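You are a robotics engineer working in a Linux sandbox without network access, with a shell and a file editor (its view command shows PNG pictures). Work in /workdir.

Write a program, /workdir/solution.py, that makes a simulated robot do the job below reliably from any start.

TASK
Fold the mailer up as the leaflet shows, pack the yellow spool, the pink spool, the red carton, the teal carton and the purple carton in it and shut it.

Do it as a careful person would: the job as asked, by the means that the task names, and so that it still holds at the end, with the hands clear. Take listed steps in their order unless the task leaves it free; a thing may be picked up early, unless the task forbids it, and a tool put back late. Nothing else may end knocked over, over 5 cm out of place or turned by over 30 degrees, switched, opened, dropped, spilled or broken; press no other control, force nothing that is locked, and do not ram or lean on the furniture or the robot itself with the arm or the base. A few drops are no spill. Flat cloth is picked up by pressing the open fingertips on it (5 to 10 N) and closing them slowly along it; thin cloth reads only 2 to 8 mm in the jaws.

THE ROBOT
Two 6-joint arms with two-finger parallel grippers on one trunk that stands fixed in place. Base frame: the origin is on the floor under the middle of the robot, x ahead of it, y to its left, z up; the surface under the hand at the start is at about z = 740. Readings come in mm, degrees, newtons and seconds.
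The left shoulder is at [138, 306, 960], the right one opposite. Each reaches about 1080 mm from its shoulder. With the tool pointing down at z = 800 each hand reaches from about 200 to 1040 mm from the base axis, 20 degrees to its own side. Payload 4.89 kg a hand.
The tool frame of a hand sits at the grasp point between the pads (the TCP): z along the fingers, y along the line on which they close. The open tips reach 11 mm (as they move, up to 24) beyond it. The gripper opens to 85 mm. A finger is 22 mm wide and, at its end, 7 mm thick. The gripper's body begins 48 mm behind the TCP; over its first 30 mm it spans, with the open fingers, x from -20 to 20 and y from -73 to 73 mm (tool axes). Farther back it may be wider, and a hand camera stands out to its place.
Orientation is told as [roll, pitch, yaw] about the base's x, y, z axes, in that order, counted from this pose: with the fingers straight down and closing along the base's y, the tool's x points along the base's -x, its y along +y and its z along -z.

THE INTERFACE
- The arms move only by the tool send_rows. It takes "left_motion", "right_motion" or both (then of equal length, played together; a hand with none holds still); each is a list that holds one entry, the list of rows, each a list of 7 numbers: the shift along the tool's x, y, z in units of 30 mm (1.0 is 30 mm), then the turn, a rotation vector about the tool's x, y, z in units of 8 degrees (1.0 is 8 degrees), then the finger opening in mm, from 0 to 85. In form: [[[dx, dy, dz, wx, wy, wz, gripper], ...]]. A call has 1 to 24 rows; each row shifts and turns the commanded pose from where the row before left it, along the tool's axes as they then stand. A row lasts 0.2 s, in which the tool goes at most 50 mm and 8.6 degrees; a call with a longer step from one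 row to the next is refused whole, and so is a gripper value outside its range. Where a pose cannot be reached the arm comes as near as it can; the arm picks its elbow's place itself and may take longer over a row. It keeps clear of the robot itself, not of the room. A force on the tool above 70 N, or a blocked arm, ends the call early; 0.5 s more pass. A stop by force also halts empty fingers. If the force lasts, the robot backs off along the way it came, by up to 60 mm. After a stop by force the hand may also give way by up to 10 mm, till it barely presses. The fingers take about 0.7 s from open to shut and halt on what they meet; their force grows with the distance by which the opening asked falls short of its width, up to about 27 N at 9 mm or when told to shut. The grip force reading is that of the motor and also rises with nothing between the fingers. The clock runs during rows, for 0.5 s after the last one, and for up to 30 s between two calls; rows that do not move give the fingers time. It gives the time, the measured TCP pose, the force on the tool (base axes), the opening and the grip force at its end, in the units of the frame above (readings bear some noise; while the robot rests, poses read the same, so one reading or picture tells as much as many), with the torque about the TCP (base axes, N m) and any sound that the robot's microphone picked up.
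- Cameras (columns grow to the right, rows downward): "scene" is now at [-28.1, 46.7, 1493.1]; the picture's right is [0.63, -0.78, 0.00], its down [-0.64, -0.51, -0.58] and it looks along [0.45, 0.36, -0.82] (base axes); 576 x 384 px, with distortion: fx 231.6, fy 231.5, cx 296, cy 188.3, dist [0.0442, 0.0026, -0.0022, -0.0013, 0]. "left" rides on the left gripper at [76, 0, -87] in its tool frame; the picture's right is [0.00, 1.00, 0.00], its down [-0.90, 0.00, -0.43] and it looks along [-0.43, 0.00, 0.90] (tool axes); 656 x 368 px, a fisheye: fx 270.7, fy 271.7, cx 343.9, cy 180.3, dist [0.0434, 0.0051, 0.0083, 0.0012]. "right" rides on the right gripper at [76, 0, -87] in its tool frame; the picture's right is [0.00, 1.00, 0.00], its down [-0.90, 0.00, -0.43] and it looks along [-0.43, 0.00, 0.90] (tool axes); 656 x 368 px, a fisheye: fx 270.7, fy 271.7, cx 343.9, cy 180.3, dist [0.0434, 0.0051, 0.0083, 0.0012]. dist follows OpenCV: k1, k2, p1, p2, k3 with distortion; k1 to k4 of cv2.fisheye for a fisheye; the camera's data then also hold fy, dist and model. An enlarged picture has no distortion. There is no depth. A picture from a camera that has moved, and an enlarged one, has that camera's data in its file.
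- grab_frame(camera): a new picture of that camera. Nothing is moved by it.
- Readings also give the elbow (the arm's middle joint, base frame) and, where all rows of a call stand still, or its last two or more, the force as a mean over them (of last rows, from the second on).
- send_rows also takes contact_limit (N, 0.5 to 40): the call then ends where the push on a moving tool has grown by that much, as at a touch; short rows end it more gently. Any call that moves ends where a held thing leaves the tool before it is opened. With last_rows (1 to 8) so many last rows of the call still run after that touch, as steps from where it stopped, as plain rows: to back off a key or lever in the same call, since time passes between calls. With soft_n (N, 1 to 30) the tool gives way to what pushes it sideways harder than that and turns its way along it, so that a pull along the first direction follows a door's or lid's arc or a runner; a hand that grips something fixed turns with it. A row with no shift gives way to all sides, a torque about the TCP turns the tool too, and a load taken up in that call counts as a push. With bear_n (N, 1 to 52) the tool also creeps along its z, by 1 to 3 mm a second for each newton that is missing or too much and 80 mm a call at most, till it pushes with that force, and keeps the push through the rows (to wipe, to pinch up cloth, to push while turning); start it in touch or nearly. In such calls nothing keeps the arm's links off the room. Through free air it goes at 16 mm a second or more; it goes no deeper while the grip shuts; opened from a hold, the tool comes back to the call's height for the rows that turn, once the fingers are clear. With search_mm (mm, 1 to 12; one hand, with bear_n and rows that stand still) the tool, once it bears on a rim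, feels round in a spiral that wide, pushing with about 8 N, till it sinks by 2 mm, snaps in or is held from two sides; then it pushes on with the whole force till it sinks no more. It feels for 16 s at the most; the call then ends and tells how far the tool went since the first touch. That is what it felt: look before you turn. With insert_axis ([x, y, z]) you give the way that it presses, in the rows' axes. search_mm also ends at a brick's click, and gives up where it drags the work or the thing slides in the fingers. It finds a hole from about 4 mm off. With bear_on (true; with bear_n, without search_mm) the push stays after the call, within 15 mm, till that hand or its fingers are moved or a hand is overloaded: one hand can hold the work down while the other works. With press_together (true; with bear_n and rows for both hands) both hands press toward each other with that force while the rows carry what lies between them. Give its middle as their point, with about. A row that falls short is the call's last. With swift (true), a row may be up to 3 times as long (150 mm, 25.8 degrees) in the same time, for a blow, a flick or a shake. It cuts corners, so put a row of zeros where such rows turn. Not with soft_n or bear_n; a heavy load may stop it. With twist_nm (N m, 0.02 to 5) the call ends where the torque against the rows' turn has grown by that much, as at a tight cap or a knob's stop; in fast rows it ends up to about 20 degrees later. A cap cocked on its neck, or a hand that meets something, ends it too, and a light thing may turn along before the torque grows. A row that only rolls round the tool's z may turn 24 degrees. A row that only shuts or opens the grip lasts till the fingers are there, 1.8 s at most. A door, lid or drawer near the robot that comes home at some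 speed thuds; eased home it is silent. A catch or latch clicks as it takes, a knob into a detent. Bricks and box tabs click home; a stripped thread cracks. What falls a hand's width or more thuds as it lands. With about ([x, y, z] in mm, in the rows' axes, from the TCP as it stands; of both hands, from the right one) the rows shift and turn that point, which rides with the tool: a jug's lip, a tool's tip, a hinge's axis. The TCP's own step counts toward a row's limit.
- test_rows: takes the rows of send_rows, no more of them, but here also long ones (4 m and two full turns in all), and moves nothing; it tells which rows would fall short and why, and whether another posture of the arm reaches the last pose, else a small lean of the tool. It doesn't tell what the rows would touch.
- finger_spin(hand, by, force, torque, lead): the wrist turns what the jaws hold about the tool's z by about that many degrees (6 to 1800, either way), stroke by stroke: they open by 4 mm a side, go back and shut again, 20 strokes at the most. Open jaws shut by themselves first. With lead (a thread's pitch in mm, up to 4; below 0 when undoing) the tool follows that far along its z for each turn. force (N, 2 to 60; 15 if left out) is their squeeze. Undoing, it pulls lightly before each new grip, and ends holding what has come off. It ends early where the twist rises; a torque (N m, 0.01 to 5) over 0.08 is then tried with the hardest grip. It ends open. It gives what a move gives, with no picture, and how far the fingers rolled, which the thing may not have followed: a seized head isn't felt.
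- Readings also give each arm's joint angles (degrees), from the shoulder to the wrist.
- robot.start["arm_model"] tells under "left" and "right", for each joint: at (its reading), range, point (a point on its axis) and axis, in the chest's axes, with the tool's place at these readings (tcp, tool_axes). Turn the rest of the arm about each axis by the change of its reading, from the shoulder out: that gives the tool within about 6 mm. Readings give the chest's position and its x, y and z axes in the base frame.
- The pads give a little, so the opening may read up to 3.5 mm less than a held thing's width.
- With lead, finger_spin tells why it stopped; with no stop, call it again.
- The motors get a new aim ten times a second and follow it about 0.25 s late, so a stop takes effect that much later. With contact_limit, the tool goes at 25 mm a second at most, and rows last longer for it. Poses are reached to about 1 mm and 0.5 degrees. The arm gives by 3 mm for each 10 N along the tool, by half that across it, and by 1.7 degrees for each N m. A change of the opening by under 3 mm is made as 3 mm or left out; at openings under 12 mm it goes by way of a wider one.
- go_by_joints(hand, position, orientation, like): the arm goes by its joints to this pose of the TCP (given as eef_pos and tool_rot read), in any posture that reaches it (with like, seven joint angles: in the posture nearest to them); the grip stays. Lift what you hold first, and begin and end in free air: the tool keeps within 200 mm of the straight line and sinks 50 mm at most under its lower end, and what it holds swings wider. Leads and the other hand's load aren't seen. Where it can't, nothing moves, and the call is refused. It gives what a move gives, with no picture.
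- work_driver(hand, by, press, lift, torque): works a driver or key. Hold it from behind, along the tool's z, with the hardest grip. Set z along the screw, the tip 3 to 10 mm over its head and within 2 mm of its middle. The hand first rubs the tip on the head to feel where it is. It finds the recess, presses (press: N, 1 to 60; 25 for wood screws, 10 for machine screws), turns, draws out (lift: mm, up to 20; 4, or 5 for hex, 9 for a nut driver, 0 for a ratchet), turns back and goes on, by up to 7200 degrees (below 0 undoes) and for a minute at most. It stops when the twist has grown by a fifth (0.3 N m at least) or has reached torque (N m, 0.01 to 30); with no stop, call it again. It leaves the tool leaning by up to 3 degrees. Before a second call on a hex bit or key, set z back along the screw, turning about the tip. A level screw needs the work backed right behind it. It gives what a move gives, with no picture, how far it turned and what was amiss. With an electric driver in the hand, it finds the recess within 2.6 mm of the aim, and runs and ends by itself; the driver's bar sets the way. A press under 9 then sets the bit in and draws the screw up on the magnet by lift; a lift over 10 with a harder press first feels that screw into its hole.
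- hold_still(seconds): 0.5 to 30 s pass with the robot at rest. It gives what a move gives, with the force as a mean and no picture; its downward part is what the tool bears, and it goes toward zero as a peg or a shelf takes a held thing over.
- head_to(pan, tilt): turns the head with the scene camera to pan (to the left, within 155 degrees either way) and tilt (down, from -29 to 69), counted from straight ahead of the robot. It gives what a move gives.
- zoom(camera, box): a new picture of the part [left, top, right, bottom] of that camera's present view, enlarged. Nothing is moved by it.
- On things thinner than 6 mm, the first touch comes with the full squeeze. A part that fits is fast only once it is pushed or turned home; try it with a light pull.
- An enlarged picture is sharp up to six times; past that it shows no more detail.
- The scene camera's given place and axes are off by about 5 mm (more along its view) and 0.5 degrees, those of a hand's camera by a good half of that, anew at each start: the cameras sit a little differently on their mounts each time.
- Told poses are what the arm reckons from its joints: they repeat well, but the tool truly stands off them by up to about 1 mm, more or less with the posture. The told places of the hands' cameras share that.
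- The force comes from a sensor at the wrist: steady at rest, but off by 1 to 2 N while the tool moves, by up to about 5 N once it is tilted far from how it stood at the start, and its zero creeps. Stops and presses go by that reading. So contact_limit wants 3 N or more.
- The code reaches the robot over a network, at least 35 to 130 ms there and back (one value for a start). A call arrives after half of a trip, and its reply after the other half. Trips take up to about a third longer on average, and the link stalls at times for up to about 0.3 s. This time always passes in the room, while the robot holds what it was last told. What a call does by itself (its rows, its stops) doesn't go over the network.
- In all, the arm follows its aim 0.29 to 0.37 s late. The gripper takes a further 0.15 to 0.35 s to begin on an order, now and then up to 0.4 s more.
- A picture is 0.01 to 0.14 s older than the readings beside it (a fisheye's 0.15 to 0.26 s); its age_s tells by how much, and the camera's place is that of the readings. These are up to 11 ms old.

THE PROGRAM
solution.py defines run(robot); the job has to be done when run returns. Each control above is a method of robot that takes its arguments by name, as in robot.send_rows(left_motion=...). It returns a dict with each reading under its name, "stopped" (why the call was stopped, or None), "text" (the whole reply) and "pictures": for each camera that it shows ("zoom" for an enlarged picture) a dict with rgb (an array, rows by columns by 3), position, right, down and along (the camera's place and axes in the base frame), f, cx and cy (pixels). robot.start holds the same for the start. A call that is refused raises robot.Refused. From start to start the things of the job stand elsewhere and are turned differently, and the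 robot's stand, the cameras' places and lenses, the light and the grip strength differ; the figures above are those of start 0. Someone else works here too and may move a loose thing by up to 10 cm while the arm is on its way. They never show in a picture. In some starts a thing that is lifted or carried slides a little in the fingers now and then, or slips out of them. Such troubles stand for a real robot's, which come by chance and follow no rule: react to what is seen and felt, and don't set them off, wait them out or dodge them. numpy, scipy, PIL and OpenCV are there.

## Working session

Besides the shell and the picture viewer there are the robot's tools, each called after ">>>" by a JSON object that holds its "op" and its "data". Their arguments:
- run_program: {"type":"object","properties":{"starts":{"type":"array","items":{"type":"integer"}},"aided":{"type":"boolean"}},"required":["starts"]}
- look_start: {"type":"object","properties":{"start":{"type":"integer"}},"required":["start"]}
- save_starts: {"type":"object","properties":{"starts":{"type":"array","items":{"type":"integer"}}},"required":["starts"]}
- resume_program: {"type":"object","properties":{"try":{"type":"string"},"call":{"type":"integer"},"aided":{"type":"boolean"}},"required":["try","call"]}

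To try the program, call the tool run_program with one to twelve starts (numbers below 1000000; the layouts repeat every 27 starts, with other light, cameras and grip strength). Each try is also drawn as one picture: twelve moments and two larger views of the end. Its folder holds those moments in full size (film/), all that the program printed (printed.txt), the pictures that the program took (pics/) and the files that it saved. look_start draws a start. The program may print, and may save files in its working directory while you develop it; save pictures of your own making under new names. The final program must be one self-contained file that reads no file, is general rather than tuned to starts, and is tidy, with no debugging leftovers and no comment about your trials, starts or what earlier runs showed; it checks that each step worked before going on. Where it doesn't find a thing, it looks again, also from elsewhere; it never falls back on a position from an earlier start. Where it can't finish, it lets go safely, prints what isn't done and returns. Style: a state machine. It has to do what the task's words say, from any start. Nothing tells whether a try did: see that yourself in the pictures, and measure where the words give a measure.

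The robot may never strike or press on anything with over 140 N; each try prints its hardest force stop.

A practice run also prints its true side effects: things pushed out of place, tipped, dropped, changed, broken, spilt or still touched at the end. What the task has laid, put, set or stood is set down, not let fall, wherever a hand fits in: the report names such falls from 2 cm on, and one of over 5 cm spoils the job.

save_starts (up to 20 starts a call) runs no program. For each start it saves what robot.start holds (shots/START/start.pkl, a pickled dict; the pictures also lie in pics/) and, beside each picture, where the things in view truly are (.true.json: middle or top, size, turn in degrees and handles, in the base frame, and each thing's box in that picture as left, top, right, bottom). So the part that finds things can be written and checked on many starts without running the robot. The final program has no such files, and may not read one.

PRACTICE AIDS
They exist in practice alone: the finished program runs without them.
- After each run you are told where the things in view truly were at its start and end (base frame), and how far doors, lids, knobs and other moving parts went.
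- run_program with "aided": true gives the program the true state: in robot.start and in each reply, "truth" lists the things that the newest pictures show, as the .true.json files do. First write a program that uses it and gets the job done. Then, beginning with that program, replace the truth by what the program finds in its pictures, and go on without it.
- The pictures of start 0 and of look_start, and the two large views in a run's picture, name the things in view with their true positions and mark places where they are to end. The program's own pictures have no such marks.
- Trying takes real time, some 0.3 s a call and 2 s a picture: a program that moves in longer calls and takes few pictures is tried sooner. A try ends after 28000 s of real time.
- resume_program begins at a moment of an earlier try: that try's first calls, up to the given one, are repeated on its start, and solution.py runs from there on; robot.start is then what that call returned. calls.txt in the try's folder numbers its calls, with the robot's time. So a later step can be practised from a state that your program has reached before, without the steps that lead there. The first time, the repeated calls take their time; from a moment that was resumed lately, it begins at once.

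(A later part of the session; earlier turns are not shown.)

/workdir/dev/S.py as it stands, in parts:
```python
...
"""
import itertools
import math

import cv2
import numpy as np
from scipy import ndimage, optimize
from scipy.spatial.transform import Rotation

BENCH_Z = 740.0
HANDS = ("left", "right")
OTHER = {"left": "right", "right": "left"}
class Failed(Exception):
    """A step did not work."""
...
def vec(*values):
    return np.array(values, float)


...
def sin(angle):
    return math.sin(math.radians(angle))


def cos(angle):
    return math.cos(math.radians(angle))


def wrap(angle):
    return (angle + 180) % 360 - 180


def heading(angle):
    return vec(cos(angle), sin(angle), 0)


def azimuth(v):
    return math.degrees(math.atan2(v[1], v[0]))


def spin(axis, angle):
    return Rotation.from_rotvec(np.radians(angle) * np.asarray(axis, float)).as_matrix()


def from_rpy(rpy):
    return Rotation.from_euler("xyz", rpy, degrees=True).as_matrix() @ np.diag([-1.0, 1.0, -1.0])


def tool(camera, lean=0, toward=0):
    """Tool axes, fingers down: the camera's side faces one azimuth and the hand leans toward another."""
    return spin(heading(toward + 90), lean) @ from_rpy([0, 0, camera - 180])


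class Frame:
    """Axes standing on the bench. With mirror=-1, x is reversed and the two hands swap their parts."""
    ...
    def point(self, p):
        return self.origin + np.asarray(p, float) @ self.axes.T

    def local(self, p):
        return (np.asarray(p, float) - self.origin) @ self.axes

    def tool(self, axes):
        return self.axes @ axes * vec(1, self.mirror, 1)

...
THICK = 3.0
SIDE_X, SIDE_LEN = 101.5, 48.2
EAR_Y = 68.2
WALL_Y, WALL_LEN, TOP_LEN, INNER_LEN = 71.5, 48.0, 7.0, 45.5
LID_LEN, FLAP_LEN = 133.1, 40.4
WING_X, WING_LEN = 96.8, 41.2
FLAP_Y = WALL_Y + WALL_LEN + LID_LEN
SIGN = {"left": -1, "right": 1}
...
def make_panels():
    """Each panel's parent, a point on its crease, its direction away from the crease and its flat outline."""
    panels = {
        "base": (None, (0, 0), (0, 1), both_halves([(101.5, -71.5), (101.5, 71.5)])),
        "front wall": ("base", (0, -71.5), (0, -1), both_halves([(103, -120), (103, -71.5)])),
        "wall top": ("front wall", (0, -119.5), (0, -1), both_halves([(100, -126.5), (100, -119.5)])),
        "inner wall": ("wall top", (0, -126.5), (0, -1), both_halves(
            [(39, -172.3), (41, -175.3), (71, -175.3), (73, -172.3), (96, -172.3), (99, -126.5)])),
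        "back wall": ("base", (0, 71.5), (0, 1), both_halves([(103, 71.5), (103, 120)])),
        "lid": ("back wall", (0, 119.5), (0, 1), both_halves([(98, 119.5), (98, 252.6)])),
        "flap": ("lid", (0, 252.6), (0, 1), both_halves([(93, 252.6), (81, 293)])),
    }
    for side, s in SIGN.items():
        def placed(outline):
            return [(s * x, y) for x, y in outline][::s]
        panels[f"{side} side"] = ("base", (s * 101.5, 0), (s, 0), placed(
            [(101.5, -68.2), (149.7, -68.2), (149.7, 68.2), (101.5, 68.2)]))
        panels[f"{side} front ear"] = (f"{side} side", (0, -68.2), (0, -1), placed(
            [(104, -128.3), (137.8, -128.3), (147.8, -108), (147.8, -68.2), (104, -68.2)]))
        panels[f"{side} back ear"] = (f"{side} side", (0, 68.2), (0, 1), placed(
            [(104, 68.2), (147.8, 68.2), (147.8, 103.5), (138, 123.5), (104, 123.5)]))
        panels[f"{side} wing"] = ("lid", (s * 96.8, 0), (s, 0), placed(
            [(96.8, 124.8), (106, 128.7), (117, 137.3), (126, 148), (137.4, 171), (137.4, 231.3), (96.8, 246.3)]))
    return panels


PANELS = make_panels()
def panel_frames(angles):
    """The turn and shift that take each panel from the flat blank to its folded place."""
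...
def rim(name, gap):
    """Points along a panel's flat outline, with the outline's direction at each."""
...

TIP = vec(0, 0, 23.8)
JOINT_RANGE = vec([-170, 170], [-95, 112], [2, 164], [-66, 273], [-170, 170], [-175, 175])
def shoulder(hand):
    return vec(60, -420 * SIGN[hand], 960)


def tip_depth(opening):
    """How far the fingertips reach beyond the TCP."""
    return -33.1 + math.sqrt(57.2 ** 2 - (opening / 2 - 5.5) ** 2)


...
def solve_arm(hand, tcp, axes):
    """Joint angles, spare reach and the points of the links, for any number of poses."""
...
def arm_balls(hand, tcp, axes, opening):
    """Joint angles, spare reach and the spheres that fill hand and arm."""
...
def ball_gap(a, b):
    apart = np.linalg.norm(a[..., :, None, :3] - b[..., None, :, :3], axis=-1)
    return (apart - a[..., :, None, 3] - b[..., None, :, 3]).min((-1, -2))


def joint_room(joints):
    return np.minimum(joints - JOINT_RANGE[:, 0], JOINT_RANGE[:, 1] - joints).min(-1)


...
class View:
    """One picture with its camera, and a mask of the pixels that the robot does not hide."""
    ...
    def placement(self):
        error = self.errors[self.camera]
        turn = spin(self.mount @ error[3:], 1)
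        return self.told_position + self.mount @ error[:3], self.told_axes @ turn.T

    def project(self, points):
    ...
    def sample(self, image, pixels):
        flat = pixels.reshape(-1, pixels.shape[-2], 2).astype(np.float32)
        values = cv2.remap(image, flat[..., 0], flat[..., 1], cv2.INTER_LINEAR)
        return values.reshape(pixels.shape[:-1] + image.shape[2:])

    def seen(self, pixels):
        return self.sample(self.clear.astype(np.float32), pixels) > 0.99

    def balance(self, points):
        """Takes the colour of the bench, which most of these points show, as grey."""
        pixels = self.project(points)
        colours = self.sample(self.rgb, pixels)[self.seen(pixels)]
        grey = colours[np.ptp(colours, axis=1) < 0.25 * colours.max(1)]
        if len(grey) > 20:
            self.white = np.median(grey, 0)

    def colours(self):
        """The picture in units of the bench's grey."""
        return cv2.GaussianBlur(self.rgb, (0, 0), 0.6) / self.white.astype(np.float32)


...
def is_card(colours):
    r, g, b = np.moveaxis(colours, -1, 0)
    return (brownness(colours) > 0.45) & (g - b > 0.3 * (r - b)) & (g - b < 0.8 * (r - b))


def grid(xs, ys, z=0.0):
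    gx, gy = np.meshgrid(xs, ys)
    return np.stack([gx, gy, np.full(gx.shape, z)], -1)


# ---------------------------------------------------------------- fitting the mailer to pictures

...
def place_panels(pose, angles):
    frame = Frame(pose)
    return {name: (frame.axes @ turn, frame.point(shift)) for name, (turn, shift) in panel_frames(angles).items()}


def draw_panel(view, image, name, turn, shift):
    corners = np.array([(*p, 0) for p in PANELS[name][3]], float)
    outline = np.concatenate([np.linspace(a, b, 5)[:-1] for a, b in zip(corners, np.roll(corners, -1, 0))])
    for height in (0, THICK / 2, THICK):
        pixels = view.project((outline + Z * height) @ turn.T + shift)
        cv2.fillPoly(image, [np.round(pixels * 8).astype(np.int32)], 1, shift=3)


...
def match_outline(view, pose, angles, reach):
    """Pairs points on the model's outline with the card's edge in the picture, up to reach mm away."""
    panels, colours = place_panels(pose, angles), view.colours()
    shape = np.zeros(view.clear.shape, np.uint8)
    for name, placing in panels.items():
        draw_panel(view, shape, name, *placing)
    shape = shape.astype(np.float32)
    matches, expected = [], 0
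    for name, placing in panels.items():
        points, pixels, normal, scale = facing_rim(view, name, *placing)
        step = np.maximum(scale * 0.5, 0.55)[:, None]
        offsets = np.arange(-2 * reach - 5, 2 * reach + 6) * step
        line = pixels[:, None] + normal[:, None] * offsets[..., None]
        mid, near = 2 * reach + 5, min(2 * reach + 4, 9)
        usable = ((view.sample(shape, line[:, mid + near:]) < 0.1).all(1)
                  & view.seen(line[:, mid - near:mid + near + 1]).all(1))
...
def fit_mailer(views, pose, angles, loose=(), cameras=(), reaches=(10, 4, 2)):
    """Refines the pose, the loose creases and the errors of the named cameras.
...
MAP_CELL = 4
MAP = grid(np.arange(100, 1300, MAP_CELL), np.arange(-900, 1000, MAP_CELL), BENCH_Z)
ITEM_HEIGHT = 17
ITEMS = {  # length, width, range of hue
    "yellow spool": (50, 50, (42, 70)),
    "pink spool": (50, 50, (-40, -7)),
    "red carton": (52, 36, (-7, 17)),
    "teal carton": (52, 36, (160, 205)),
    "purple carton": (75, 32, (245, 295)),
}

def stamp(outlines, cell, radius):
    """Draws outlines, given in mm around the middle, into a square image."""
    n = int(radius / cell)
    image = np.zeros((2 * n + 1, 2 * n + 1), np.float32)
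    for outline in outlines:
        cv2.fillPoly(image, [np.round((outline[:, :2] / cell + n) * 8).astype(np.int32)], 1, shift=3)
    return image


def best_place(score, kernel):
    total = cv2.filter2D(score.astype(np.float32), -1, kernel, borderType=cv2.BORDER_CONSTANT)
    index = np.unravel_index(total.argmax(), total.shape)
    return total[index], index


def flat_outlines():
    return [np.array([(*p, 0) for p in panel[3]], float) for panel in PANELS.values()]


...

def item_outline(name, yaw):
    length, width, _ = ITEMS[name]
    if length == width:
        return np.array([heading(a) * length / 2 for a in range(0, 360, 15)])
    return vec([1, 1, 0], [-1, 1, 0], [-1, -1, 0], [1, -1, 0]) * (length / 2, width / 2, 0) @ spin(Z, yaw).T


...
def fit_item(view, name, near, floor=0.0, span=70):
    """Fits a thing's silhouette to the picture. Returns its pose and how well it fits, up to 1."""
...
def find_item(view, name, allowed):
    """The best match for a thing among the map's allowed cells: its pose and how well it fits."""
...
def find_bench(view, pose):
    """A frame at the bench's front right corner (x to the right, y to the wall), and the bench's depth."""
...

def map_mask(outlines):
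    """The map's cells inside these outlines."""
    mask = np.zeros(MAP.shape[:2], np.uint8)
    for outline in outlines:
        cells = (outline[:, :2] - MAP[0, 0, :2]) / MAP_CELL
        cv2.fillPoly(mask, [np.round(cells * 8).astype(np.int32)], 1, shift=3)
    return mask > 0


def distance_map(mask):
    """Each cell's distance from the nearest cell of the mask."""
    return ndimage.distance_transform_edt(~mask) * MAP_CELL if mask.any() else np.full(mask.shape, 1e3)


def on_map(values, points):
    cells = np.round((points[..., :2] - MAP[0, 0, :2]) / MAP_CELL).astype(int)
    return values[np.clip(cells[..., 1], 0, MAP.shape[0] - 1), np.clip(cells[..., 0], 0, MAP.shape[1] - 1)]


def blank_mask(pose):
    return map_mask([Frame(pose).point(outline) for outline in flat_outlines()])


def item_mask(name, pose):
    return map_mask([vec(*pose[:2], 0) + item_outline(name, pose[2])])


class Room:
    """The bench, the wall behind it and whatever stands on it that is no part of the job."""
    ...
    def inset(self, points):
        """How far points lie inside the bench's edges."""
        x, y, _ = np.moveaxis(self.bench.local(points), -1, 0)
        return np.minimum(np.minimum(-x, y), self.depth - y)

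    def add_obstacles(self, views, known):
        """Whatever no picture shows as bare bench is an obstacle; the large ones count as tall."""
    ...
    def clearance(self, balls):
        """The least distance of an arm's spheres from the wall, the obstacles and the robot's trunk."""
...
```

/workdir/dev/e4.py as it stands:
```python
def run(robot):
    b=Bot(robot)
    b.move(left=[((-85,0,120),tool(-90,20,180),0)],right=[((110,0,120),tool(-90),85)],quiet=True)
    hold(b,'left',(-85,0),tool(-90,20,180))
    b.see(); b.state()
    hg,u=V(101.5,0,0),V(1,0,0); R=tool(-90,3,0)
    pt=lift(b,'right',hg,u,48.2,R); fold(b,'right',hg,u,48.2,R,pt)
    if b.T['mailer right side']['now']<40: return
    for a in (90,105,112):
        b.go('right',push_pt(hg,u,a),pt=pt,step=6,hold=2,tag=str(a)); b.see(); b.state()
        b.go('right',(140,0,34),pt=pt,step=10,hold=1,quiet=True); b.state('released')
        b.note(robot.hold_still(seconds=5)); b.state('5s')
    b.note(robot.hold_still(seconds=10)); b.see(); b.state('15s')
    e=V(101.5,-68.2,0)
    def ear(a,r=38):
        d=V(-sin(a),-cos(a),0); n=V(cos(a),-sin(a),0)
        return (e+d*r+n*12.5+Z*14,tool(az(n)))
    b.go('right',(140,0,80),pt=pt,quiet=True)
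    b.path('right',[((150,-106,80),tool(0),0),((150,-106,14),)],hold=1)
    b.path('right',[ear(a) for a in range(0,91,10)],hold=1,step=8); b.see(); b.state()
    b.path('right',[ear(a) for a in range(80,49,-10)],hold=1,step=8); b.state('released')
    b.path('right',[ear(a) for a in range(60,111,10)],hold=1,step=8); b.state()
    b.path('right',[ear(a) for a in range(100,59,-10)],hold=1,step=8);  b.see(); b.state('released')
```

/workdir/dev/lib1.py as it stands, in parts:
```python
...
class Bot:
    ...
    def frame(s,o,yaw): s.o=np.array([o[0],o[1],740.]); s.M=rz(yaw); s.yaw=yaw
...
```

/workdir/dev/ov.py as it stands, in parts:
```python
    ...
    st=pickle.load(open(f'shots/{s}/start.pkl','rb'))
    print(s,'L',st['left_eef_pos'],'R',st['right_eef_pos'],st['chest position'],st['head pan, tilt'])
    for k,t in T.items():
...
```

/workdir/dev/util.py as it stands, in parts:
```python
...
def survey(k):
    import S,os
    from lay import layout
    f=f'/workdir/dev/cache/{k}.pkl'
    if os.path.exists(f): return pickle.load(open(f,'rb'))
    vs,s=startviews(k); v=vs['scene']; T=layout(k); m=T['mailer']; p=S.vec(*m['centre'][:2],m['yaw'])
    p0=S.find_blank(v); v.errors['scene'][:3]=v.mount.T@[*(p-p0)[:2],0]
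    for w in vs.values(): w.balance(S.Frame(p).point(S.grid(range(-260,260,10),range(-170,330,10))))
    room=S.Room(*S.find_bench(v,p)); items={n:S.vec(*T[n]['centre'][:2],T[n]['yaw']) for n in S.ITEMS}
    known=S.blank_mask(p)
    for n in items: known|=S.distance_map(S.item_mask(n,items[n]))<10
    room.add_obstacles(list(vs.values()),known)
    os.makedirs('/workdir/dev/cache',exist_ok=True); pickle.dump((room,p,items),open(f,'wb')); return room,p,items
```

```bash
cd /workdir/src; python3 - <<'E'
import re
s=open('a_base.py').read()
s=s.replace("import itertools\nimport math\n","import collections\nimport enum\nimport itertools\nimport math\n").replace("from scipy import ndimage, optimize\n","from scipy import ndimage\nfrom scipy.spatial import cKDTree\n")
s=s.rstrip('\n')+'''


def rim_points(name, gap):
    return rim(name, gap)[0]


def surface(name, gap):
    """Points on and inside a panel's flat outline."""
    corners = np.array(PANELS[name][3], np.float32)
    (x0, y0), (x1, y1) = corners.min(0), corners.max(0)
    inside = [(x, y, 0) for x in np.arange(x0 + gap, x1, gap) for y in np.arange(y0 + gap, y1, gap)
              if cv2.pointPolygonTest(corners, (x, y), False) > 0]
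    return np.concatenate([rim_points(name, gap), np.reshape(inside, (-1, 3))])


SURFACES = {name: surface(name, 14) + Z * THICK / 2 for name in PANELS}


def card_points(angles):
    """Points all over the mailer, in its own frame."""
    return np.concatenate([SURFACES[name] @ turn.T + shift for name, (turn, shift) in panel_frames(angles).items()])
'''
s=s.replace('''def rim_points(name, gap):
    return rim(name, gap)[0]


''','').replace("rim_points(name, gap), np","rim(name, gap)[0], np")
s=s.replace('''def from_rpy(rpy):''','''def grid(xs, ys, z=0.0):
    gx, gy = np.meshgrid(xs, ys)
    return np.stack([gx, gy, np.full(gx.shape, z)], -1)


def from_rpy(rpy):''')
open('a_base.py','w').write(s)
s=open('c_view.py').read()
s=s[:s.index('\n\ndef grid(')]
open('c_view.py','w').write(s)

s=open('d_fit.py').read()
s+='''

def silhouette(view, pose, angles):
    shape = np.zeros(view.clear.shape, np.uint8)
    for name, placing in place_panels(pose, angles).items():
        draw_panel(view, shape, name, *placing)
    return shape.astype(np.float32)


def likeliest(views, pose, shapes):
    """Of several sets of crease angles, the one that covers most card and least else. The first wins a near tie."""
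    scores = np.zeros(len(shapes))
    for view in views:
        votes = np.where(is_card(view.colours()), 1, -1) * view.clear
        area = (np.linalg.norm(view.placement()[0] - Frame(pose).origin) / view.lens["f"]) ** 2
        scores += [(silhouette(view, pose, angles) * votes).sum() * area for angles in shapes]
    scores[0] += 150 * len(views)
    return shapes[scores.argmax()]
'''
s=s.replace('''    panels, colours = place_panels(pose, angles), view.colours()
    shape = np.zeros(view.clear.shape, np.uint8)
    for name, placing in panels.items():
        draw_panel(view, shape, name, *placing)
    shape = shape.astype(np.float32)
''','''    panels, colours, shape = place_panels(pose, angles), view.colours(), silhouette(view, pose, angles)
''')
open('d_fit.py','w').write(s)

s=open('e_find.py').read()
a=s.index('def flat_outlines'); b=s.index('def item_outline')
s=s[:a]+'''def outlines(pose, angles):
    """The corners of each panel, in the base frame."""
    return [np.array([(*p, THICK / 2) for p in PANELS[name][3]]) @ turn.T + shift
            for name, (turn, shift) in place_panels(pose, angles).items()]


def search_mailer(view, angles, near, yaws):
    """Looks for the mailer all over the map. Returns its pose and how well that fits, up to 1."""
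    pixels, eye = view.project(MAP), view.placement()[0]
    score = np.where(is_card(view.sample(view.colours(), pixels)), 1, -1) * view.seen(pixels)
    guesses = []
    for yaw in yaws:
        cast = [eye + (corners - eye) * (eye[2] - BENCH_Z) / (eye[2] - corners[:, 2:]) - (*near[:2], 0)
                for corners in outlines((*near[:2], yaw), angles)]
        total, index = best_place(score, stamp(cast, MAP_CELL, 400))
        guesses.append((total, vec(*MAP[index][:2], yaw)))
    guesses.sort(key=lambda guess: -guess[0])
    best = guesses[0][1]
    fits = []
    for guess in [best] + [pose for _, pose in guesses if abs(wrap(pose[2] - best[2])) > 150][:1]:
        view.balance(Frame(guess).point(SURROUNDINGS))
        fits.append(fit_mailer([view], guess, angles, reaches=(14, 8, 5)))
    pose, _, share = max(fits, key=lambda fit: fit[2])
    return pose, share


'''+s[b:]
s=s.replace('ITEM_HEIGHT = 17\n','SURROUNDINGS = grid(range(-260, 260, 10), range(-190, 330, 10))\nITEM_HEIGHT = 17\n')
s=s.replace('''def blank_mask(pose):
    return map_mask([Frame(pose).point(outline) for outline in flat_outlines()])


''','').replace('def map_mask(outlines):','def map_mask(shapes):').replace('''    for outline in outlines:
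        cells''','''    for outline in shapes:
        cells''').replace('def stamp(outlines,','def stamp(shapes,').replace('''    for outline in outlines:
        cv2.fillPoly(image''','''    for outline in shapes:
        cv2.fillPoly(image''')
open('e_find.py','w').write(s)
E
cat > f_plan.py <<'E'


# ---------------------------------------------------------------- choosing where to work

UPRIGHT, SIDEWAYS, BACKWARD = tool(-90), tool(0), tool(90)
HOLD_BESIDE, HOLD_BEHIND, HOLD_BEFORE = tool(-90, 15, 180), tool(120, 28, 110), tool(-110, 25, -110)
HOLD_CORNER, STRADDLE, TUCK = tool(180, 22, 200), tool(180, 18, 180), tool(180, 30, -90)
POSTURES = {  # the left hand's and the right hand's fingertips at the outermost moments of each part of the job
    "sides": [(((-45, 0, 3), HOLD_BESIDE), (p, UPRIGHT)) for p in ((165, 0, 0), (145, -95, 24), (145, 95, 24))]
    + [(((-40, 200, 3), HOLD_BESIDE), ((155, 200, 0), UPRIGHT))],
    "front": [(((10, 20, 3), HOLD_BEHIND), ((25, -190, 0), SIDEWAYS)),
              (((10, 20, 3), HOLD_BEHIND), ((25, -50, 50), tool(0, 14, 0))),
              (((-60, -61, 14), STRADDLE), ((25, -50, 50), tool(0, 14, 0)))],
    "flap": [(((0, 160, 3), HOLD_BEFORE), ((0, 312, 0), SIDEWAYS))],
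    "back": [(((-93, -68, 53), HOLD_CORNER), ((40, 53, 189), tool(0, 42, -90))),
             (((-93, -68, 53), HOLD_CORNER), ((40, 252, 10), SIDEWAYS))],
    "lid": [(((-93, -68, 53), HOLD_CORNER), ((-20, 262, 55), BACKWARD)),
            (((-93, -68, 53), HOLD_CORNER), ((-20, 30, 70), BACKWARD)),
            (((-20, -62, 70), TUCK), ((-20, 30, 70), BACKWARD))],
}
FINGER_SPOTS = vec([168, 0, 0], [-168, 0, 0], [157, 200, 0], [-157, 200, 0], [25, -192, 0], [-25, -192, 0],
                   [0, 312, 0])
OUTLINE = np.concatenate([rim(name, 30)[0] for name in PANELS])
BLANK = cKDTree(card_points({})[:, :2])
WORK_AREA = cKDTree(np.concatenate([BLANK.data] + [FINGER_SPOTS[:, :2] + heading(a)[:2] * 15 for a in range(0, 360, 60)]))
MIDDLE = vec(0, 60, 0)
EASY = 18
PUSH_SPOTS = {"inner wall": (0, -149), "flap": (0, 272), "base": (0, 0), "lid": (0, 190),
              **{f"{side} {part}": (s * x, y) for side, s in SIGN.items()
                 for part, x, y in (("side", 126, 0), ("front ear", 126, -96), ("back ear", 126, 95), ("wing", 117, 200))}}


def turns_of(poses):
    return Rotation.from_euler("z", poses[:, 2:], degrees=True).as_matrix()


def to_base(poses, points):
    """Points of the mailer's frame, in the base frame, for each of many poses."""
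    return points @ turns_of(poses).transpose(0, 2, 1) + np.c_[poses[:, :2], np.full(len(poses), BENCH_Z)][:, None]


def distance_from(area, poses, points):
    """How far each point on the bench lies from an area of the mailer's frame, for each of many poses."""
    return area.query((points[:, :2] - poses[:, None, :2]) @ turns_of(poses)[:, :2, :2])[0]


def arm_ease(room, hand, tip, axes, opening=0):
    """How comfortably the arm takes these poses (about mm, below 0 if it cannot), and its spheres."""
    joints, spare, balls = arm_balls(hand, tip - axes @ TIP, axes, opening)
    return np.minimum(np.minimum(spare - 8, joint_room(joints) * 2 - 6), room.clearance(balls)), balls


def arms_apart(left, right):
    """The room between the two arms' wrists and forearms."""
    return ball_gap(left[..., HAND_BALLS:-7, :], right[..., HAND_BALLS:-7, :]) + 10


def posture_ease(room, poses, part, mirror):
    own, turns = Frame(mirror=mirror), turns_of(poses)
    eases = []
    for pair in POSTURES[part]:
        arms = [arm_ease(room, hand, to_base(poses, own.axes[None] @ tip)[:, 0], turns @ own.tool(axes))
                for hand, (tip, axes) in zip((own.left, own.right), pair)]
        eases += [arms[0][0], arms[1][0], arms_apart(arms[0][1], arms[1][1])]
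    return np.min(eases, 0)


def better_mirror(room, pose, part):
    return max((1, -1), key=lambda mirror: min(posture_ease(room, pose[None], part, mirror)[0], EASY))


def standing_ease(room, poses):
    """How much room the blank has from obstacles, the wall, the robot's trunk and the bench's edges."""
    outline = to_base(poses, OUTLINE)
    return np.min([on_map(room.low, outline).min(1) - 5, outline[..., 0].min(1) - 160,
                   room.depth - room.bench.local(outline)[..., 1].max(1) - 10,
                   room.inset(to_base(poses, MIDDLE[None])[:, 0]) - 110], 0)


def work_ease(room, poses, parts):
    """How much room the named parts of the job have at each pose."""
    eases = [standing_ease(room, poses), room.inset(to_base(poses, FINGER_SPOTS)).min(1) - 3]
    for part in parts:
        either = [posture_ease(room, poses, part, mirror) for mirror in (1, -1)]
        eases.append(np.min(either, 0) if part == "sides" else np.max(either, 0))
    return np.min(eases, 0)


def slide_route(start, goal, turn, bulge):
    """Poses on the way from one pose to another; the blank's middle bows out by a vector."""
    a, b = (Frame(pose).point(MIDDLE) for pose in (start, goal))
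    t = np.linspace(0, 1, 2 + int(max(np.linalg.norm(b - a) + 2 * np.linalg.norm(bulge), abs(turn) * 4) / 25))[:, None]
    poses = np.c_[(a + (b - a) * t + bulge * np.sin(np.pi * t))[:, :2], start[2] + turn * t]
    poses[:, :2] -= (turns_of(poses) @ MIDDLE)[:, :2]
    return poses


def item_room(route, points):
    """How far points on the bench stay from the blank on its route and from the work at the route's end."""
    return np.minimum(distance_from(BLANK, route, points).min(0) - 5 * (len(route) > 1),
                      distance_from(WORK_AREA, route[-1:], points)[0])


def in_the_way(route, items):
    return [name for name, pose in items.items()
            if item_room(route, (*pose[:2], 0) + item_outline(name, pose[2])[::1 if "carton" in name else 3]).min() < 8]


def work_places(room):
    """Poses all over the bench at which the whole job can be done, and their ease."""
    spots = room.bench.point(grid(np.arange(-640, -150, 20), np.arange(130, 380, 20)).reshape(-1, 3))
    poses = np.array([(*spot[:2], yaw) for spot in spots for yaw in range(-160, -45, 8)])
    poses = poses[work_ease(room, poses, ()) > 0]
    ease = np.concatenate([work_ease(room, some, POSTURES) for some in np.array_split(poses, len(poses) // 200 + 1)])
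    return poses[ease > 0], ease[ease > 0]


def plan_slide(room, places, pose, items, parts):
    """The cheapest route to a pose with room to work; it has only the present pose if the mailer can stay."""
    def cramp(ease):
        return np.maximum(EASY - ease, 0) * 0.7 + np.maximum(8 - ease, 0) * 3

    shifted = pose + grid(range(-100, 101, 25), range(-100, 101, 25)).reshape(-1, 3)
    poses, ease = np.concatenate([places[0], shifted]), np.concatenate([places[1], work_ease(room, shifted, parts)])
    turns = wrap(poses[:, 2] - pose[2])
    costs = 4 + np.linalg.norm(poses[:, :2] - pose[:2], axis=1) / 50 + abs(turns) / 12 + cramp(ease)
    best = pose[None]
    least = cramp(work_ease(room, best, parts)[0]) + 4 * len(in_the_way(best, items))
    needed = min(3, standing_ease(room, best)[0] - 3)
    for i in np.argsort(costs)[:150]:
        for turn, bulge in itertools.product([turns[i]] + [turns[i] - 360 * np.sign(turns[i])] * int(abs(turns[i]) > 110),
                                             [(0, 0, 0), (70, 0, 0), (0, -60, 0), (70, -60, 0), (140, -40, 0)]):
            cost = costs[i] + abs(turn - turns[i]) / 100 + np.linalg.norm(bulge) / 50
            if cost < least:
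                route = slide_route(pose, poses[i], turn, room.bench.axes @ bulge)
                cost += 4 * len(in_the_way(route, items))
                if cost < least and standing_ease(room, route).min() > needed:
                    best, least = route, cost
    return best


def plan_push(room, route, flat):
    """Where the fingertips press to slide the blank along the first part of a route.

    Returns the poses of that part and, for each hand that helps, its spot and tool axes in the mailer's frame.
    """
    for count in range(min(len(route), 10), 1, -1):
        part, options = route[:count], {hand: [] for hand in HANDS}
        for hand, name, camera in itertools.product(HANDS, flat, range(-180, 180, 45)):
            spot = vec(*PUSH_SPOTS[name], 0)
            tips, axes = to_base(part, spot[None])[:, 0], turns_of(part) @ tool(camera)
            ease, balls = arm_ease(room, hand, tips, axes)
            wrist = solve_arm(hand, tips, axes)[0][:, 5]
            ease = min(ease.min(), room.inset(tips).min() - 15, 30) - 5 * (name in ("base", "lid"))
            if ease > 3 and abs(wrist).max() < 130:
                options[hand].append((ease - abs(wrist).max() / 20, spot, tool(camera), balls[::3]))
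        pairs = [(min(a[0], b[0]) + min(np.linalg.norm(a[1] - b[1]), 320) / 10, a, b)
                 for a, b in itertools.product(*options.values()) if np.linalg.norm(a[1] - b[1]) > 185]
        for _, a, b in sorted(pairs, key=lambda pair: -pair[0]):
            if ball_gap(a[3], b[3]).min() > 15:
                return part, {"left": a[1:3], "right": b[1:3]}
    middles = to_base(route, MIDDLE[None])[:, 0] - Frame(route[0]).point(MIDDLE)
    part = (route[0] + middles * (1, 1, 0))[:max(2, len(route) // 2)]
    options = [(arm_ease(room, hand, to_base(part, MIDDLE[None] / 2)[:, 0], turns_of(part) @ tool(camera))[0].min(),
                hand, camera) for hand in HANDS for camera in range(-180, 180, 45)]
    _, hand, camera = max(options)
    return part, {hand: (MIDDLE / 2, tool(camera))}
E
sed -i 's/^TIP = vec(0, 0, 23.8)$/TIP = vec(0, 0, 23.8)\nHAND_BALLS = 17/' b_arm.py
cd ../dev; ./cat; sed -i 's/p0=S.find_blank(v)/v.balance(S.MAP); p0=S.search_mailer(v,{},(600,0),range(-180,180,5))[0]/; s/S.blank_mask(p)/S.map_mask(S.outlines(p,{}))/' util.py
cat > t5.py <<'E'
from S import *
from util import *
import time
np.set_printoptions(suppress=True,precision=0,linewidth=200)
ims=[]
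for k in range(27):
    room,p,items=survey(k); t=time.time(); pl=work_places(room); t1=time.time(); R=plan_slide(room,pl,p,items,POSTURES); w=R[-1]; t2=time.time(); way=in_the_way(R,items)
    r=R; segs=[]
    while len(r)>1 and len(segs)<8:
        part,hs=plan_push(room,r,list(PUSH_SPOTS)); segs.append((len(part),*[tuple(v[0][:2].astype(int).tolist()) for v in hs.values()])); r=r[len(part)-1:]
    print(k,p,'->',w-p,work_ease(room,R[-1:],POSTURES).round(),[n.split()[0] for n in way],''.join('+-'[better_mirror(room,w,a)<0] for a in list(POSTURES)[1:]),segs,round(t1-t,1),round(t2-t1,1),round(time.time()-t2,1))
    im=np.zeros(MAP.shape[:2]+(3,),np.uint8); im[room.top]=90; im[room.low==0]=(0,0,255); im[room.tall==0]=(255,255,255)
    for q in R: im[map_mask(outlines(q,{}))]=(120,120,120)
    im[map_mask(outlines(p,{}))]=(60,120,180); im[map_mask(outlines(w,{}))]+=np.uint8([0,70,0])
    for n in items: im[item_mask(n,items[n])]=(255,0,255) if n in way else (255,200,0)
    im=np.ascontiguousarray(im.transpose(1,0,2)[::-1,::-1][:, 20:400]); cv2.putText(im,str(k),(5,20),0,.7,(0,255,255),2); ims.append(cv2.resize(im,None,fx=.75,fy=.75))
ims.append(ims[0]*0); cv2.imwrite('m.png',np.vstack([np.hstack(ims[i:i+7]) for i in range(0,28,7)]))
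E
python3 t5.py
```

```text
0 [454. 372. -82.] -> [ 88. -78. -54.] [21.] ['teal'] -+++ [(10, (0, 272), (126, -96))] 1.8 0.5 0.2
1 [ 646.  -77. -149.] -> [-35. -12.  45.] [11.] ['teal'] ++++ [(9, (126, -96), (0, 272))] 1.9 0.5 0.2
2 [ 673.   45. -137.] -> [-113.  -21.   49.] [19.] ['teal'] +-+- [(9, (0, -149), (117, 200))] 1.4 0.7 0.2
3 [ 724.    4. -153.] -> [-109.  -54.   41.] [19.] ['teal', 'purple'] ++++ [(8, (-126, -96), (117, 200))] 1.5 0.6 0.2
4 [ 756.    4. -139.] -> [-174. -124.   75.] [20.] ['red', 'teal'] +-+- [(10, (0, -149), (117, 200)), (5, (-117, 200), (0, -149))] 1.5 0.8 0.4
5 [427. 375. -94.] -> [ 97. -77. -34.] [19.] ['purple'] -+++ [(7, (0, 272), (126, -96))] 1.2 0.3 0.2
6 [ 627.   62. -165.] -> [  0. -25.  45.] [14.] [] ++++ [(9, (-126, -96), (0, 272))] 1.6 0.2 0.2
7 [ 592.    5. -106.] -> [-63.  28. -46.] [20.] [] -+++ [(9, (-126, -96), (0, 272))] 1.4 0.1 0.2
8 [399. 426. -93.] -> [ 128. -125.  -35.] [18.] ['teal', 'purple'] -+++ [(9, (-117, 200), (126, 0))] 1.4 0.9 0.2
9 [ 722.  -98. -112.] -> [-125.   -8.   16.] [20.] ['red', 'purple'] ++++ [(6, (-126, 0), (117, 200))] 1.6 0.6 0.2
10 [ 621.   28. -140.] -> [ -39. -110.   28.] [20.] ['red', 'teal'] ++++ [(6, (126, -96), (0, 272))] 1.5 0.7 0.2
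11 [ 720.   13. -117.] -> [-102.  -53.    5.] [21.] ['teal', 'purple'] ++++ [(6, (0, -149), (117, 200))] 1.5 1.0 0.5
12 [587. 353. -54.] -> [-68. -61. -74.] [18.] ['red', 'purple'] -+++ [(10, (117, 200), (0, -149)), (4, (-117, 200), (0, -149))] 2.1 1.2 0.6
13 [ 704.   -7. -134.] -> [-84. -33.  22.] [20.] ['red', 'teal'] ++++ [(5, (0, -149), (117, 200))] 2.0 1.1 0.3
14 [426.  31. -87.] -> [  58. -121.    7.] [20.] ['red'] +++- [(7, (117, 200), (-126, -96))] 2.1 0.3 0.3
15 [675.  67.  17.] -> [-109.  -61.  -65.] [19.] ['red', 'purple'] +--- [(10, (117, 200), (-126, -96)), (3, (0, 272), (-126, -96))] 2.3 1.1 0.5
16 [ 688.  102. -168.] -> [-87. -93.  56.] [20.] ['teal'] ++++ [(10, (-126, -96), (0, 272))] 2.1 0.3 0.2
17 [ 683.  115. -144.] -> [-74. -93.  32.] [19.] ['red', 'teal'] ++++ [(7, (126, -96), (0, 272))] 2.2 1.2 0.3
18 [459. 306. -86.] -> [ 58.   2. -42.] [17.] ['purple'] -+++ [(8, (-126, 0), (117, 200))] 2.0 0.8 0.2
19 [623. 449. 107.] -> [ -44. -196.  109.] [19.] ['red', 'purple'] -+++ [(10, (-126, -96), (0, 272)), (10, (-126, -96), (126, 95))] 2.3 1.0 0.5
20 [ 681.  124. -132.] -> [-93. -67.  60.] [17.] ['red'] +--- [(10, (-126, 95), (126, -96)), (2, (0, -149), (117, 200))] 2.5 1.3 0.5
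21 [ 694.  -53. -128.] -> [-80.  12.  16.] [21.] ['red', 'purple'] ++++ [(5, (0, -149), (117, 200))] 2.5 1.1 0.3
22 [635. 385.  61.] -> [-112. -249. -117.] [19.] ['teal', 'purple'] +--- [(10, (117, 200), (-126, -96)), (10, (0, 272), (0, -149)), (2, (117, 200), (0, -149))] 2.1 1.4 0.6
23 [ 776.   58. -159.] -> [-128. -187.  111.] [19.] ['pink', 'red', 'teal', 'purple'] +--- [(10, (-126, 0), (117, 200)), (10, (-126, 95), (126, -96))] 1.8 0.2 0.4
24 [ 759.   49. -148.] -> [-156. -101.   44.] [23.] ['red', 'purple'] ++++ [(9, (126, -96), (0, 272))] 2.3 1.0 0.2
25 [ 563.  372. -108.] -> [-33. -79. -20.] [20.] ['teal', 'purple'] -+++ [(6, (-117, 200), (126, -96))] 2.3 0.9 0.2
26 [ 693. -156.  151.] -> [-123.   11.  105.] [26.] ['teal', 'purple'] ++++ [(10, (126, -96), (0, 272)), (9, (0, -149), (0, 272))] 1.4 1.3 0.3
```

View /workdir/dev/m.png

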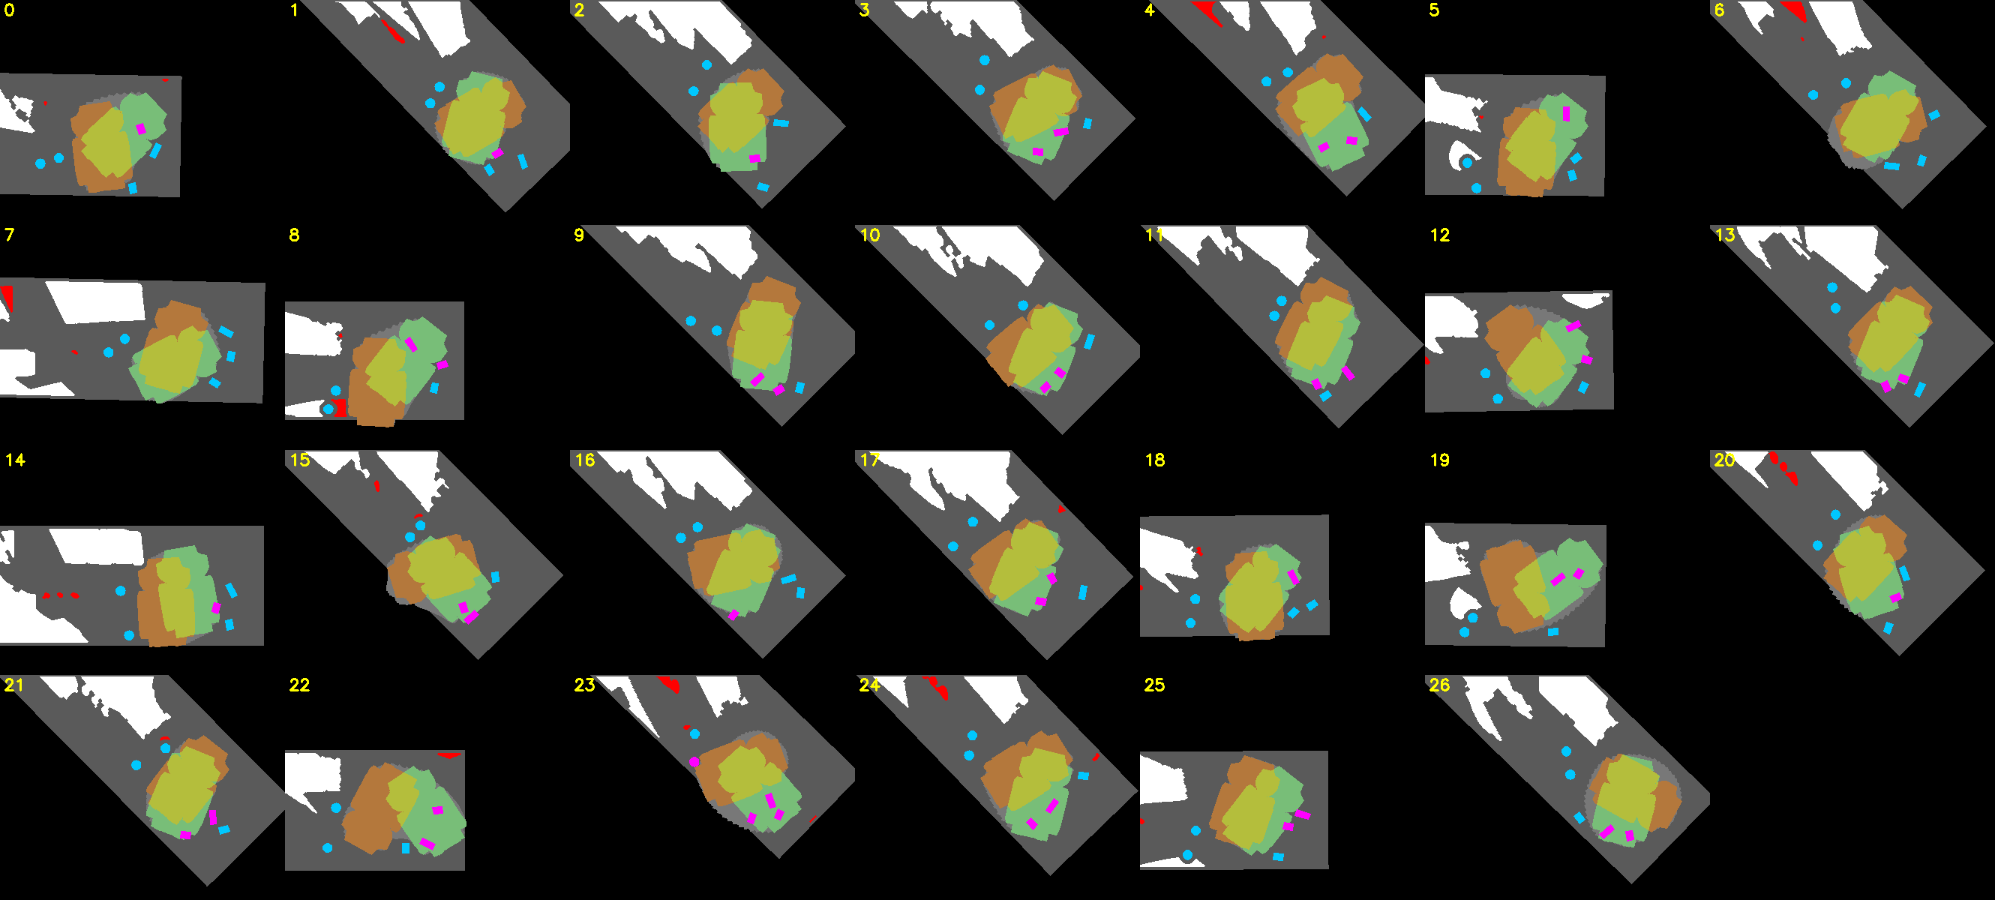

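```bash
cd /workdir/src; cat > g_rig.py <<'E'


# ---------------------------------------------------------------- moving the hands

Pose = collections.namedtuple("Pose", "tip axes opening")
LENS, GAZE = vec(76, 0, -87) - TIP, vec(-0.43, 0, 0.9)
LOAD_BALLS = np.array([(*(heading(a) * 30 + TIP - Z * 8), 10) for a in range(0, 360, 45)])


def turn_between(a, b):
    return np.degrees(Rotation.from_matrix(a.T @ b).as_rotvec())


def blend(a, b, count):
    turn = turn_between(a.axes, b.axes)
    return [Pose(a.tip + (b.tip - a.tip) * t, a.axes @ spin(turn, t), b.opening) for t in np.linspace(0, 1, count + 1)[1:]]


def rows_between(a, b, step):
    return math.ceil(max(np.linalg.norm(b.tip - a.tip) / step, np.linalg.norm(turn_between(a.axes, b.axes)) / 8, 0.5))


def row(a, b):
    shift = a.axes.T @ (b.tip - b.axes @ TIP - a.tip) + TIP
    return [float(value) for value in (*shift / 30, *turn_between(a.axes, b.axes) / 8, b.opening)]


def lean_and_camera(axes):
    lean = np.cross(Z, -axes[:, 2])
    lean *= math.degrees(math.acos(min(-axes[2, 2], 1))) / (np.linalg.norm(lean) + 1e-9)
    return lean, azimuth(spin(lean, -1) @ axes[:, 0])


def sweep(hand, a, b, count=None):
    """Evenly spaced tips and axes from one pose to another, turning the way that the wrist allows."""
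    (lean0, camera0), (lean1, camera1) = lean_and_camera(a.axes), lean_and_camera(b.axes)
    for turn in sorted(wrap(camera1 - camera0) + vec(0, 360, -360), key=abs):
        needed = max(np.linalg.norm(b.tip - a.tip) / 38, math.hypot(turn, np.linalg.norm(lean1 - lean0)) / 7.5)
        times = np.linspace(0, 1, count or int(needed) + 2)
        tips = a.tip + (b.tip - a.tip) * times[:, None]
        axes = np.array([spin(lean0 + (lean1 - lean0) * t, 1) @ tool(camera0 + turn * t) for t in times])
        if abs(np.diff(solve_arm(hand, tips - axes @ TIP, axes)[0][:, 5])).max() < 180:
            break
    return tips, axes


class Rig:
    """The robot's hands and cameras. Poses are in the base frame and refer to the tip of the shut fingers."""

    def __init__(self, robot):
        self.robot, self.readings = robot, robot.start
        self.errors = {camera: np.zeros(6) for camera in ("scene", *HANDS)}
        self.aim = {hand: self.measured(hand, float(np.clip(self.width(hand), 0, 85))) for hand in HANDS}
        self.unloaded = {hand: np.zeros(3) for hand in HANDS}
        self.heard, self.room, self.parked, self.scene = "", None, {}, None

    def width(self, hand):
        return self.readings[f"{hand}_gripper_width"]

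    def measured(self, hand, opening):
        axes = from_rpy(self.readings[f"{hand}_tool_rot"])
        return Pose(self.readings[f"{hand}_eef_pos"] + axes @ TIP, axes, opening)

    def force(self, hand):
        return self.readings[f"{hand}_ft_force"] - self.unloaded[hand]

    def tare(self, hand):
        self.unloaded[hand] = vec(*self.readings[f"{hand}_ft_force"])

    def call(self, control, **arguments):
        try:
            return getattr(self.robot, control)(**arguments)
        except self.robot.Refused as refusal:
            raise Failed(f"{control} was refused: {refusal}") from None

    def wait(self, seconds):
        self.readings = self.call("hold_still", seconds=seconds)

    def play(self, ways, step=40, pause=0, **options):
        """Takes hands through their lists of poses together. Returns whether a contact limit ended that."""
        tracks = {hand: [self.aim[hand]] for hand in ways}
        for leg in range(max(map(len, ways.values()))):
            goals = {hand: way[min(leg, len(way) - 1)] for hand, way in ways.items()}
            count = max(rows_between(tracks[hand][-1], goal, step) for hand, goal in goals.items())
            for hand, goal in goals.items():
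                tracks[hand] += blend(tracks[hand][-1], goal, count)
        for track in tracks.values():
            track += track[-1:] * pause
        for first in range(0, len(track) - 1, 24):
            parts = {hand: track[first:first + 25] for hand, track in tracks.items()}
            self.readings = self.call("send_rows", **options, **{
                f"{hand}_motion": [[row(a, b) for a, b in zip(part, part[1:])]] for hand, part in parts.items()})
            self.heard += str(self.readings.get("heard") or "")
            stopped, short = self.readings["stopped"], "out of reach" in self.readings["text"]
            for hand, part in parts.items():
                self.aim[hand] = self.measured(hand, part[-1].opening) if stopped or short else part[-1]
            if stopped and "contact_limit" in options:
                return True
            if stopped or short:
                raise Failed(stopped or "a pose was out of reach")
        return False

    def crossing(self, hand, start, goal, count, things, loaded):
        """The lowest way from one pose to another that clears the things on the bench, its ease and the arm's spheres."""
        tips, axes = sweep(hand, start, goal, count)
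        if loaded:
            tips[:-1, 2] = start.tip[2]
        opening = max(start.opening, goal.opening)
        lifts = np.arange(0, 230, 6.0)
        raised = tips + lifts[:, None, None] * Z
        ease, balls = arm_ease(self.room, hand, raised, np.broadcast_to(axes, raised.shape + (3,)), opening)
        near = balls[..., :HAND_BALLS + 5, :]
        gap = (things.query(near[..., :3], distance_upper_bound=70)[0] - near[..., 3]).min(-1)
        if loaded:
            centres = (raised - axes @ TIP)[:, :, None] + LOAD_BALLS[:, :3] @ axes.transpose(0, 2, 1)
            gap = np.minimum(gap + 6, things.query(centres, distance_upper_bound=70)[0].min(-1) - 8)
        heights = tips[:, 2] + lifts[np.minimum(np.minimum(ease, gap), 8).argmax(0)]
        heights = np.where(heights > tips[:, 2], heights, 0)
        tips[:, 2] = np.maximum(tips[:, 2], ndimage.maximum_filter1d(heights, 3))
        tips[:, 2] = np.minimum(np.maximum.accumulate(tips[:, 2]), np.maximum.accumulate(tips[::-1, 2])[::-1])
        ease, balls = arm_ease(self.room, hand, tips, axes, opening)
        way = [Pose(tip, turn, goal.opening) for tip, turn in zip(tips, axes)]
        return [way[0]._replace(opening=start.opening)] + way[1:] + [goal], ease.min(), balls

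    def rehearse(self, stages, things, loaded):
        """The ways for a list of stages, and the least room that the arms have on them."""
        poses, all_ways, worst = dict(self.aim), [], 6
        for goals in stages:
            count = max(len(sweep(hand, poses[hand], goal)[0]) for hand, goal in goals.items())
            ways, balls = {}, {hand: arm_ease(self.room, hand, *pose)[1][None] for hand, pose in poses.items()}
            for hand, goal in goals.items():
                ways[hand], ease, balls[hand] = self.crossing(hand, poses[hand], goal, count, things, loaded)
                poses[hand], worst = goal, min(worst, ease + 6)
            gaps = ball_gap(balls["left"][:, :-7], balls["right"][:, :-7])
            worst = min(worst, gaps.min() - min(gaps[0], gaps[-1] if goals is stages[-1] else 8, 8) + 8, gaps.min() + 30)
            all_ways.append(ways)
        return worst, all_ways

    def travel(self, goals, things, loaded=False):
        """Brings hands to new poses through free air, one after the other or by way of a parking place if need be."""
        plans = [[goals]] + [[{hand: goals[hand]} for hand in order if hand in goals] for order in (HANDS, HANDS[::-1])]
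        for hand in HANDS:
            if OTHER[hand] in goals:
                plans.append([{hand: self.parked[hand]}] + [{h: goals[h]} for h in (OTHER[hand], hand) if h in goals])
        best = None
        for plan in plans:
            rehearsal = self.rehearse(plan, things, loaded)
            if best is None or rehearsal[0] > best[0] + 1:
                best = rehearsal
            if best[0] >= 6:
                break
        if best[0] < -10:
            raise Failed("the arms have no room for a move")
        for ways in best[1]:
            self.play(ways, step=45, pause=2 * (ways is best[1][-1]))
        for hand in goals:
            aim = self.aim[hand]
            actual = self.measured(hand, aim.opening)
            if np.linalg.norm(actual.tip - aim.tip) > 1.8 or np.linalg.norm(turn_between(actual.axes, aim.axes)) > 0.8:
                self.aim[hand] = actual
            self.tare(hand)

    def view(self, picture, camera):
        mount = self.aim[camera].axes if camera in HANDS else np.array(
            [picture[k] for k in ("right", "down", "along")]).T
        view = View(picture, camera, mount, self.readings, self.errors)
        if camera == "scene":
            self.scene = view
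        return self.balanced(view)

    def balanced(self, view):
        points = MAP[::3, ::3][self.room.top[::3, ::3]] if self.room else MAP[::3, ::3].reshape(-1, 3)
        position, (_, _, along) = view.placement()
        middle = position + along * (position[2] - BENCH_Z) / max(-along[2], 0.5)
        view.balance(points[np.linalg.norm((points - middle)[:, :2], axis=1) < 400][None])
        return view

    def look(self, camera):
        return self.view(self.call("grab_frame", camera=camera)["pictures"][camera], camera)

    def zoom(self, points):
        """An enlarged picture from the scene camera that takes in these points."""
        pixels, size = self.scene.project(points), self.scene.clear.shape[::-1]
        low, high = pixels.min(0) - 12, pixels.max(0) + 12
        half = max((high - low) / (3, 2)) * vec(1.5, 1)
        middle = np.clip((low + high) / 2, half, size - half)
        box = np.clip([middle - half, middle + half], 0, size).ravel()
        picture = self.call("zoom", camera="scene", box=[int(v) for v in box])["pictures"]["zoom"]
        return self.balanced(View(picture, "scene", self.scene.mount, self.readings, self.errors))

    def turn_head(self, pan, tilt):
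        self.readings = self.call("head_to", pan=float(pan), tilt=float(tilt))
        return self.look("scene")

    def find_parking(self, work):
        for hand in HANDS:
            tips = grid((320, 380, 440), -SIGN[hand] * np.arange(300, 720, 40), BENCH_Z + 290).reshape(-1, 3)
            ease = arm_ease(self.room, hand, tips, np.tile(tool(180), (len(tips), 1, 1)))[0]
            away = np.minimum(np.linalg.norm(tips[:, :2] - work[:2], axis=1), 430)
            self.parked[hand] = Pose(tips[(np.minimum(ease, 30) + away / 10 - abs(tips[:, 1]) / 100).argmax()], tool(180), 0)

    def viewpoints(self, hand, target, count):
        """Poses from which a hand's camera looks at a point, from well different sides."""
        options = []
        for camera, lean, distance in itertools.product(range(0, 360, 20), (20, 0, -15), (310, 370, 450)):
            axes = tool(camera, lean, camera + 180)
            tip = target - axes @ (GAZE * distance + LENS)
            ease = arm_ease(self.room, hand, tip, axes)[0]
            detour = abs(solve_arm(hand, tip, axes)[0][5]) / 12
            if ease > 12 and tip[2] > BENCH_Z + 150:
                options.append((lean / 3 - distance / 15 - detour, camera, Pose(tip, axes, 0)))
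        groups = itertools.combinations(options, min(count, len(options)))
        best = max(groups, key=lambda group: sum(option[0] for option in group)
                   + sum(min(abs(wrap(a[1] - b[1])), 140) / 3 for a, b in itertools.combinations(group, 2)))
        return [option[2] for option in best]


class Hand:
    """One hand, moved in a frame on the bench."""

    def __init__(self, rig, name, frame):
        self.rig, self.name, self.frame = rig, name, frame

    def way(self, *stops):
        """Poses for a list of stops: a tip, or a tip (None to stay) with axes (None to keep) and an opening."""
        poses = [self.rig.aim[self.name]]
        for stop in stops:
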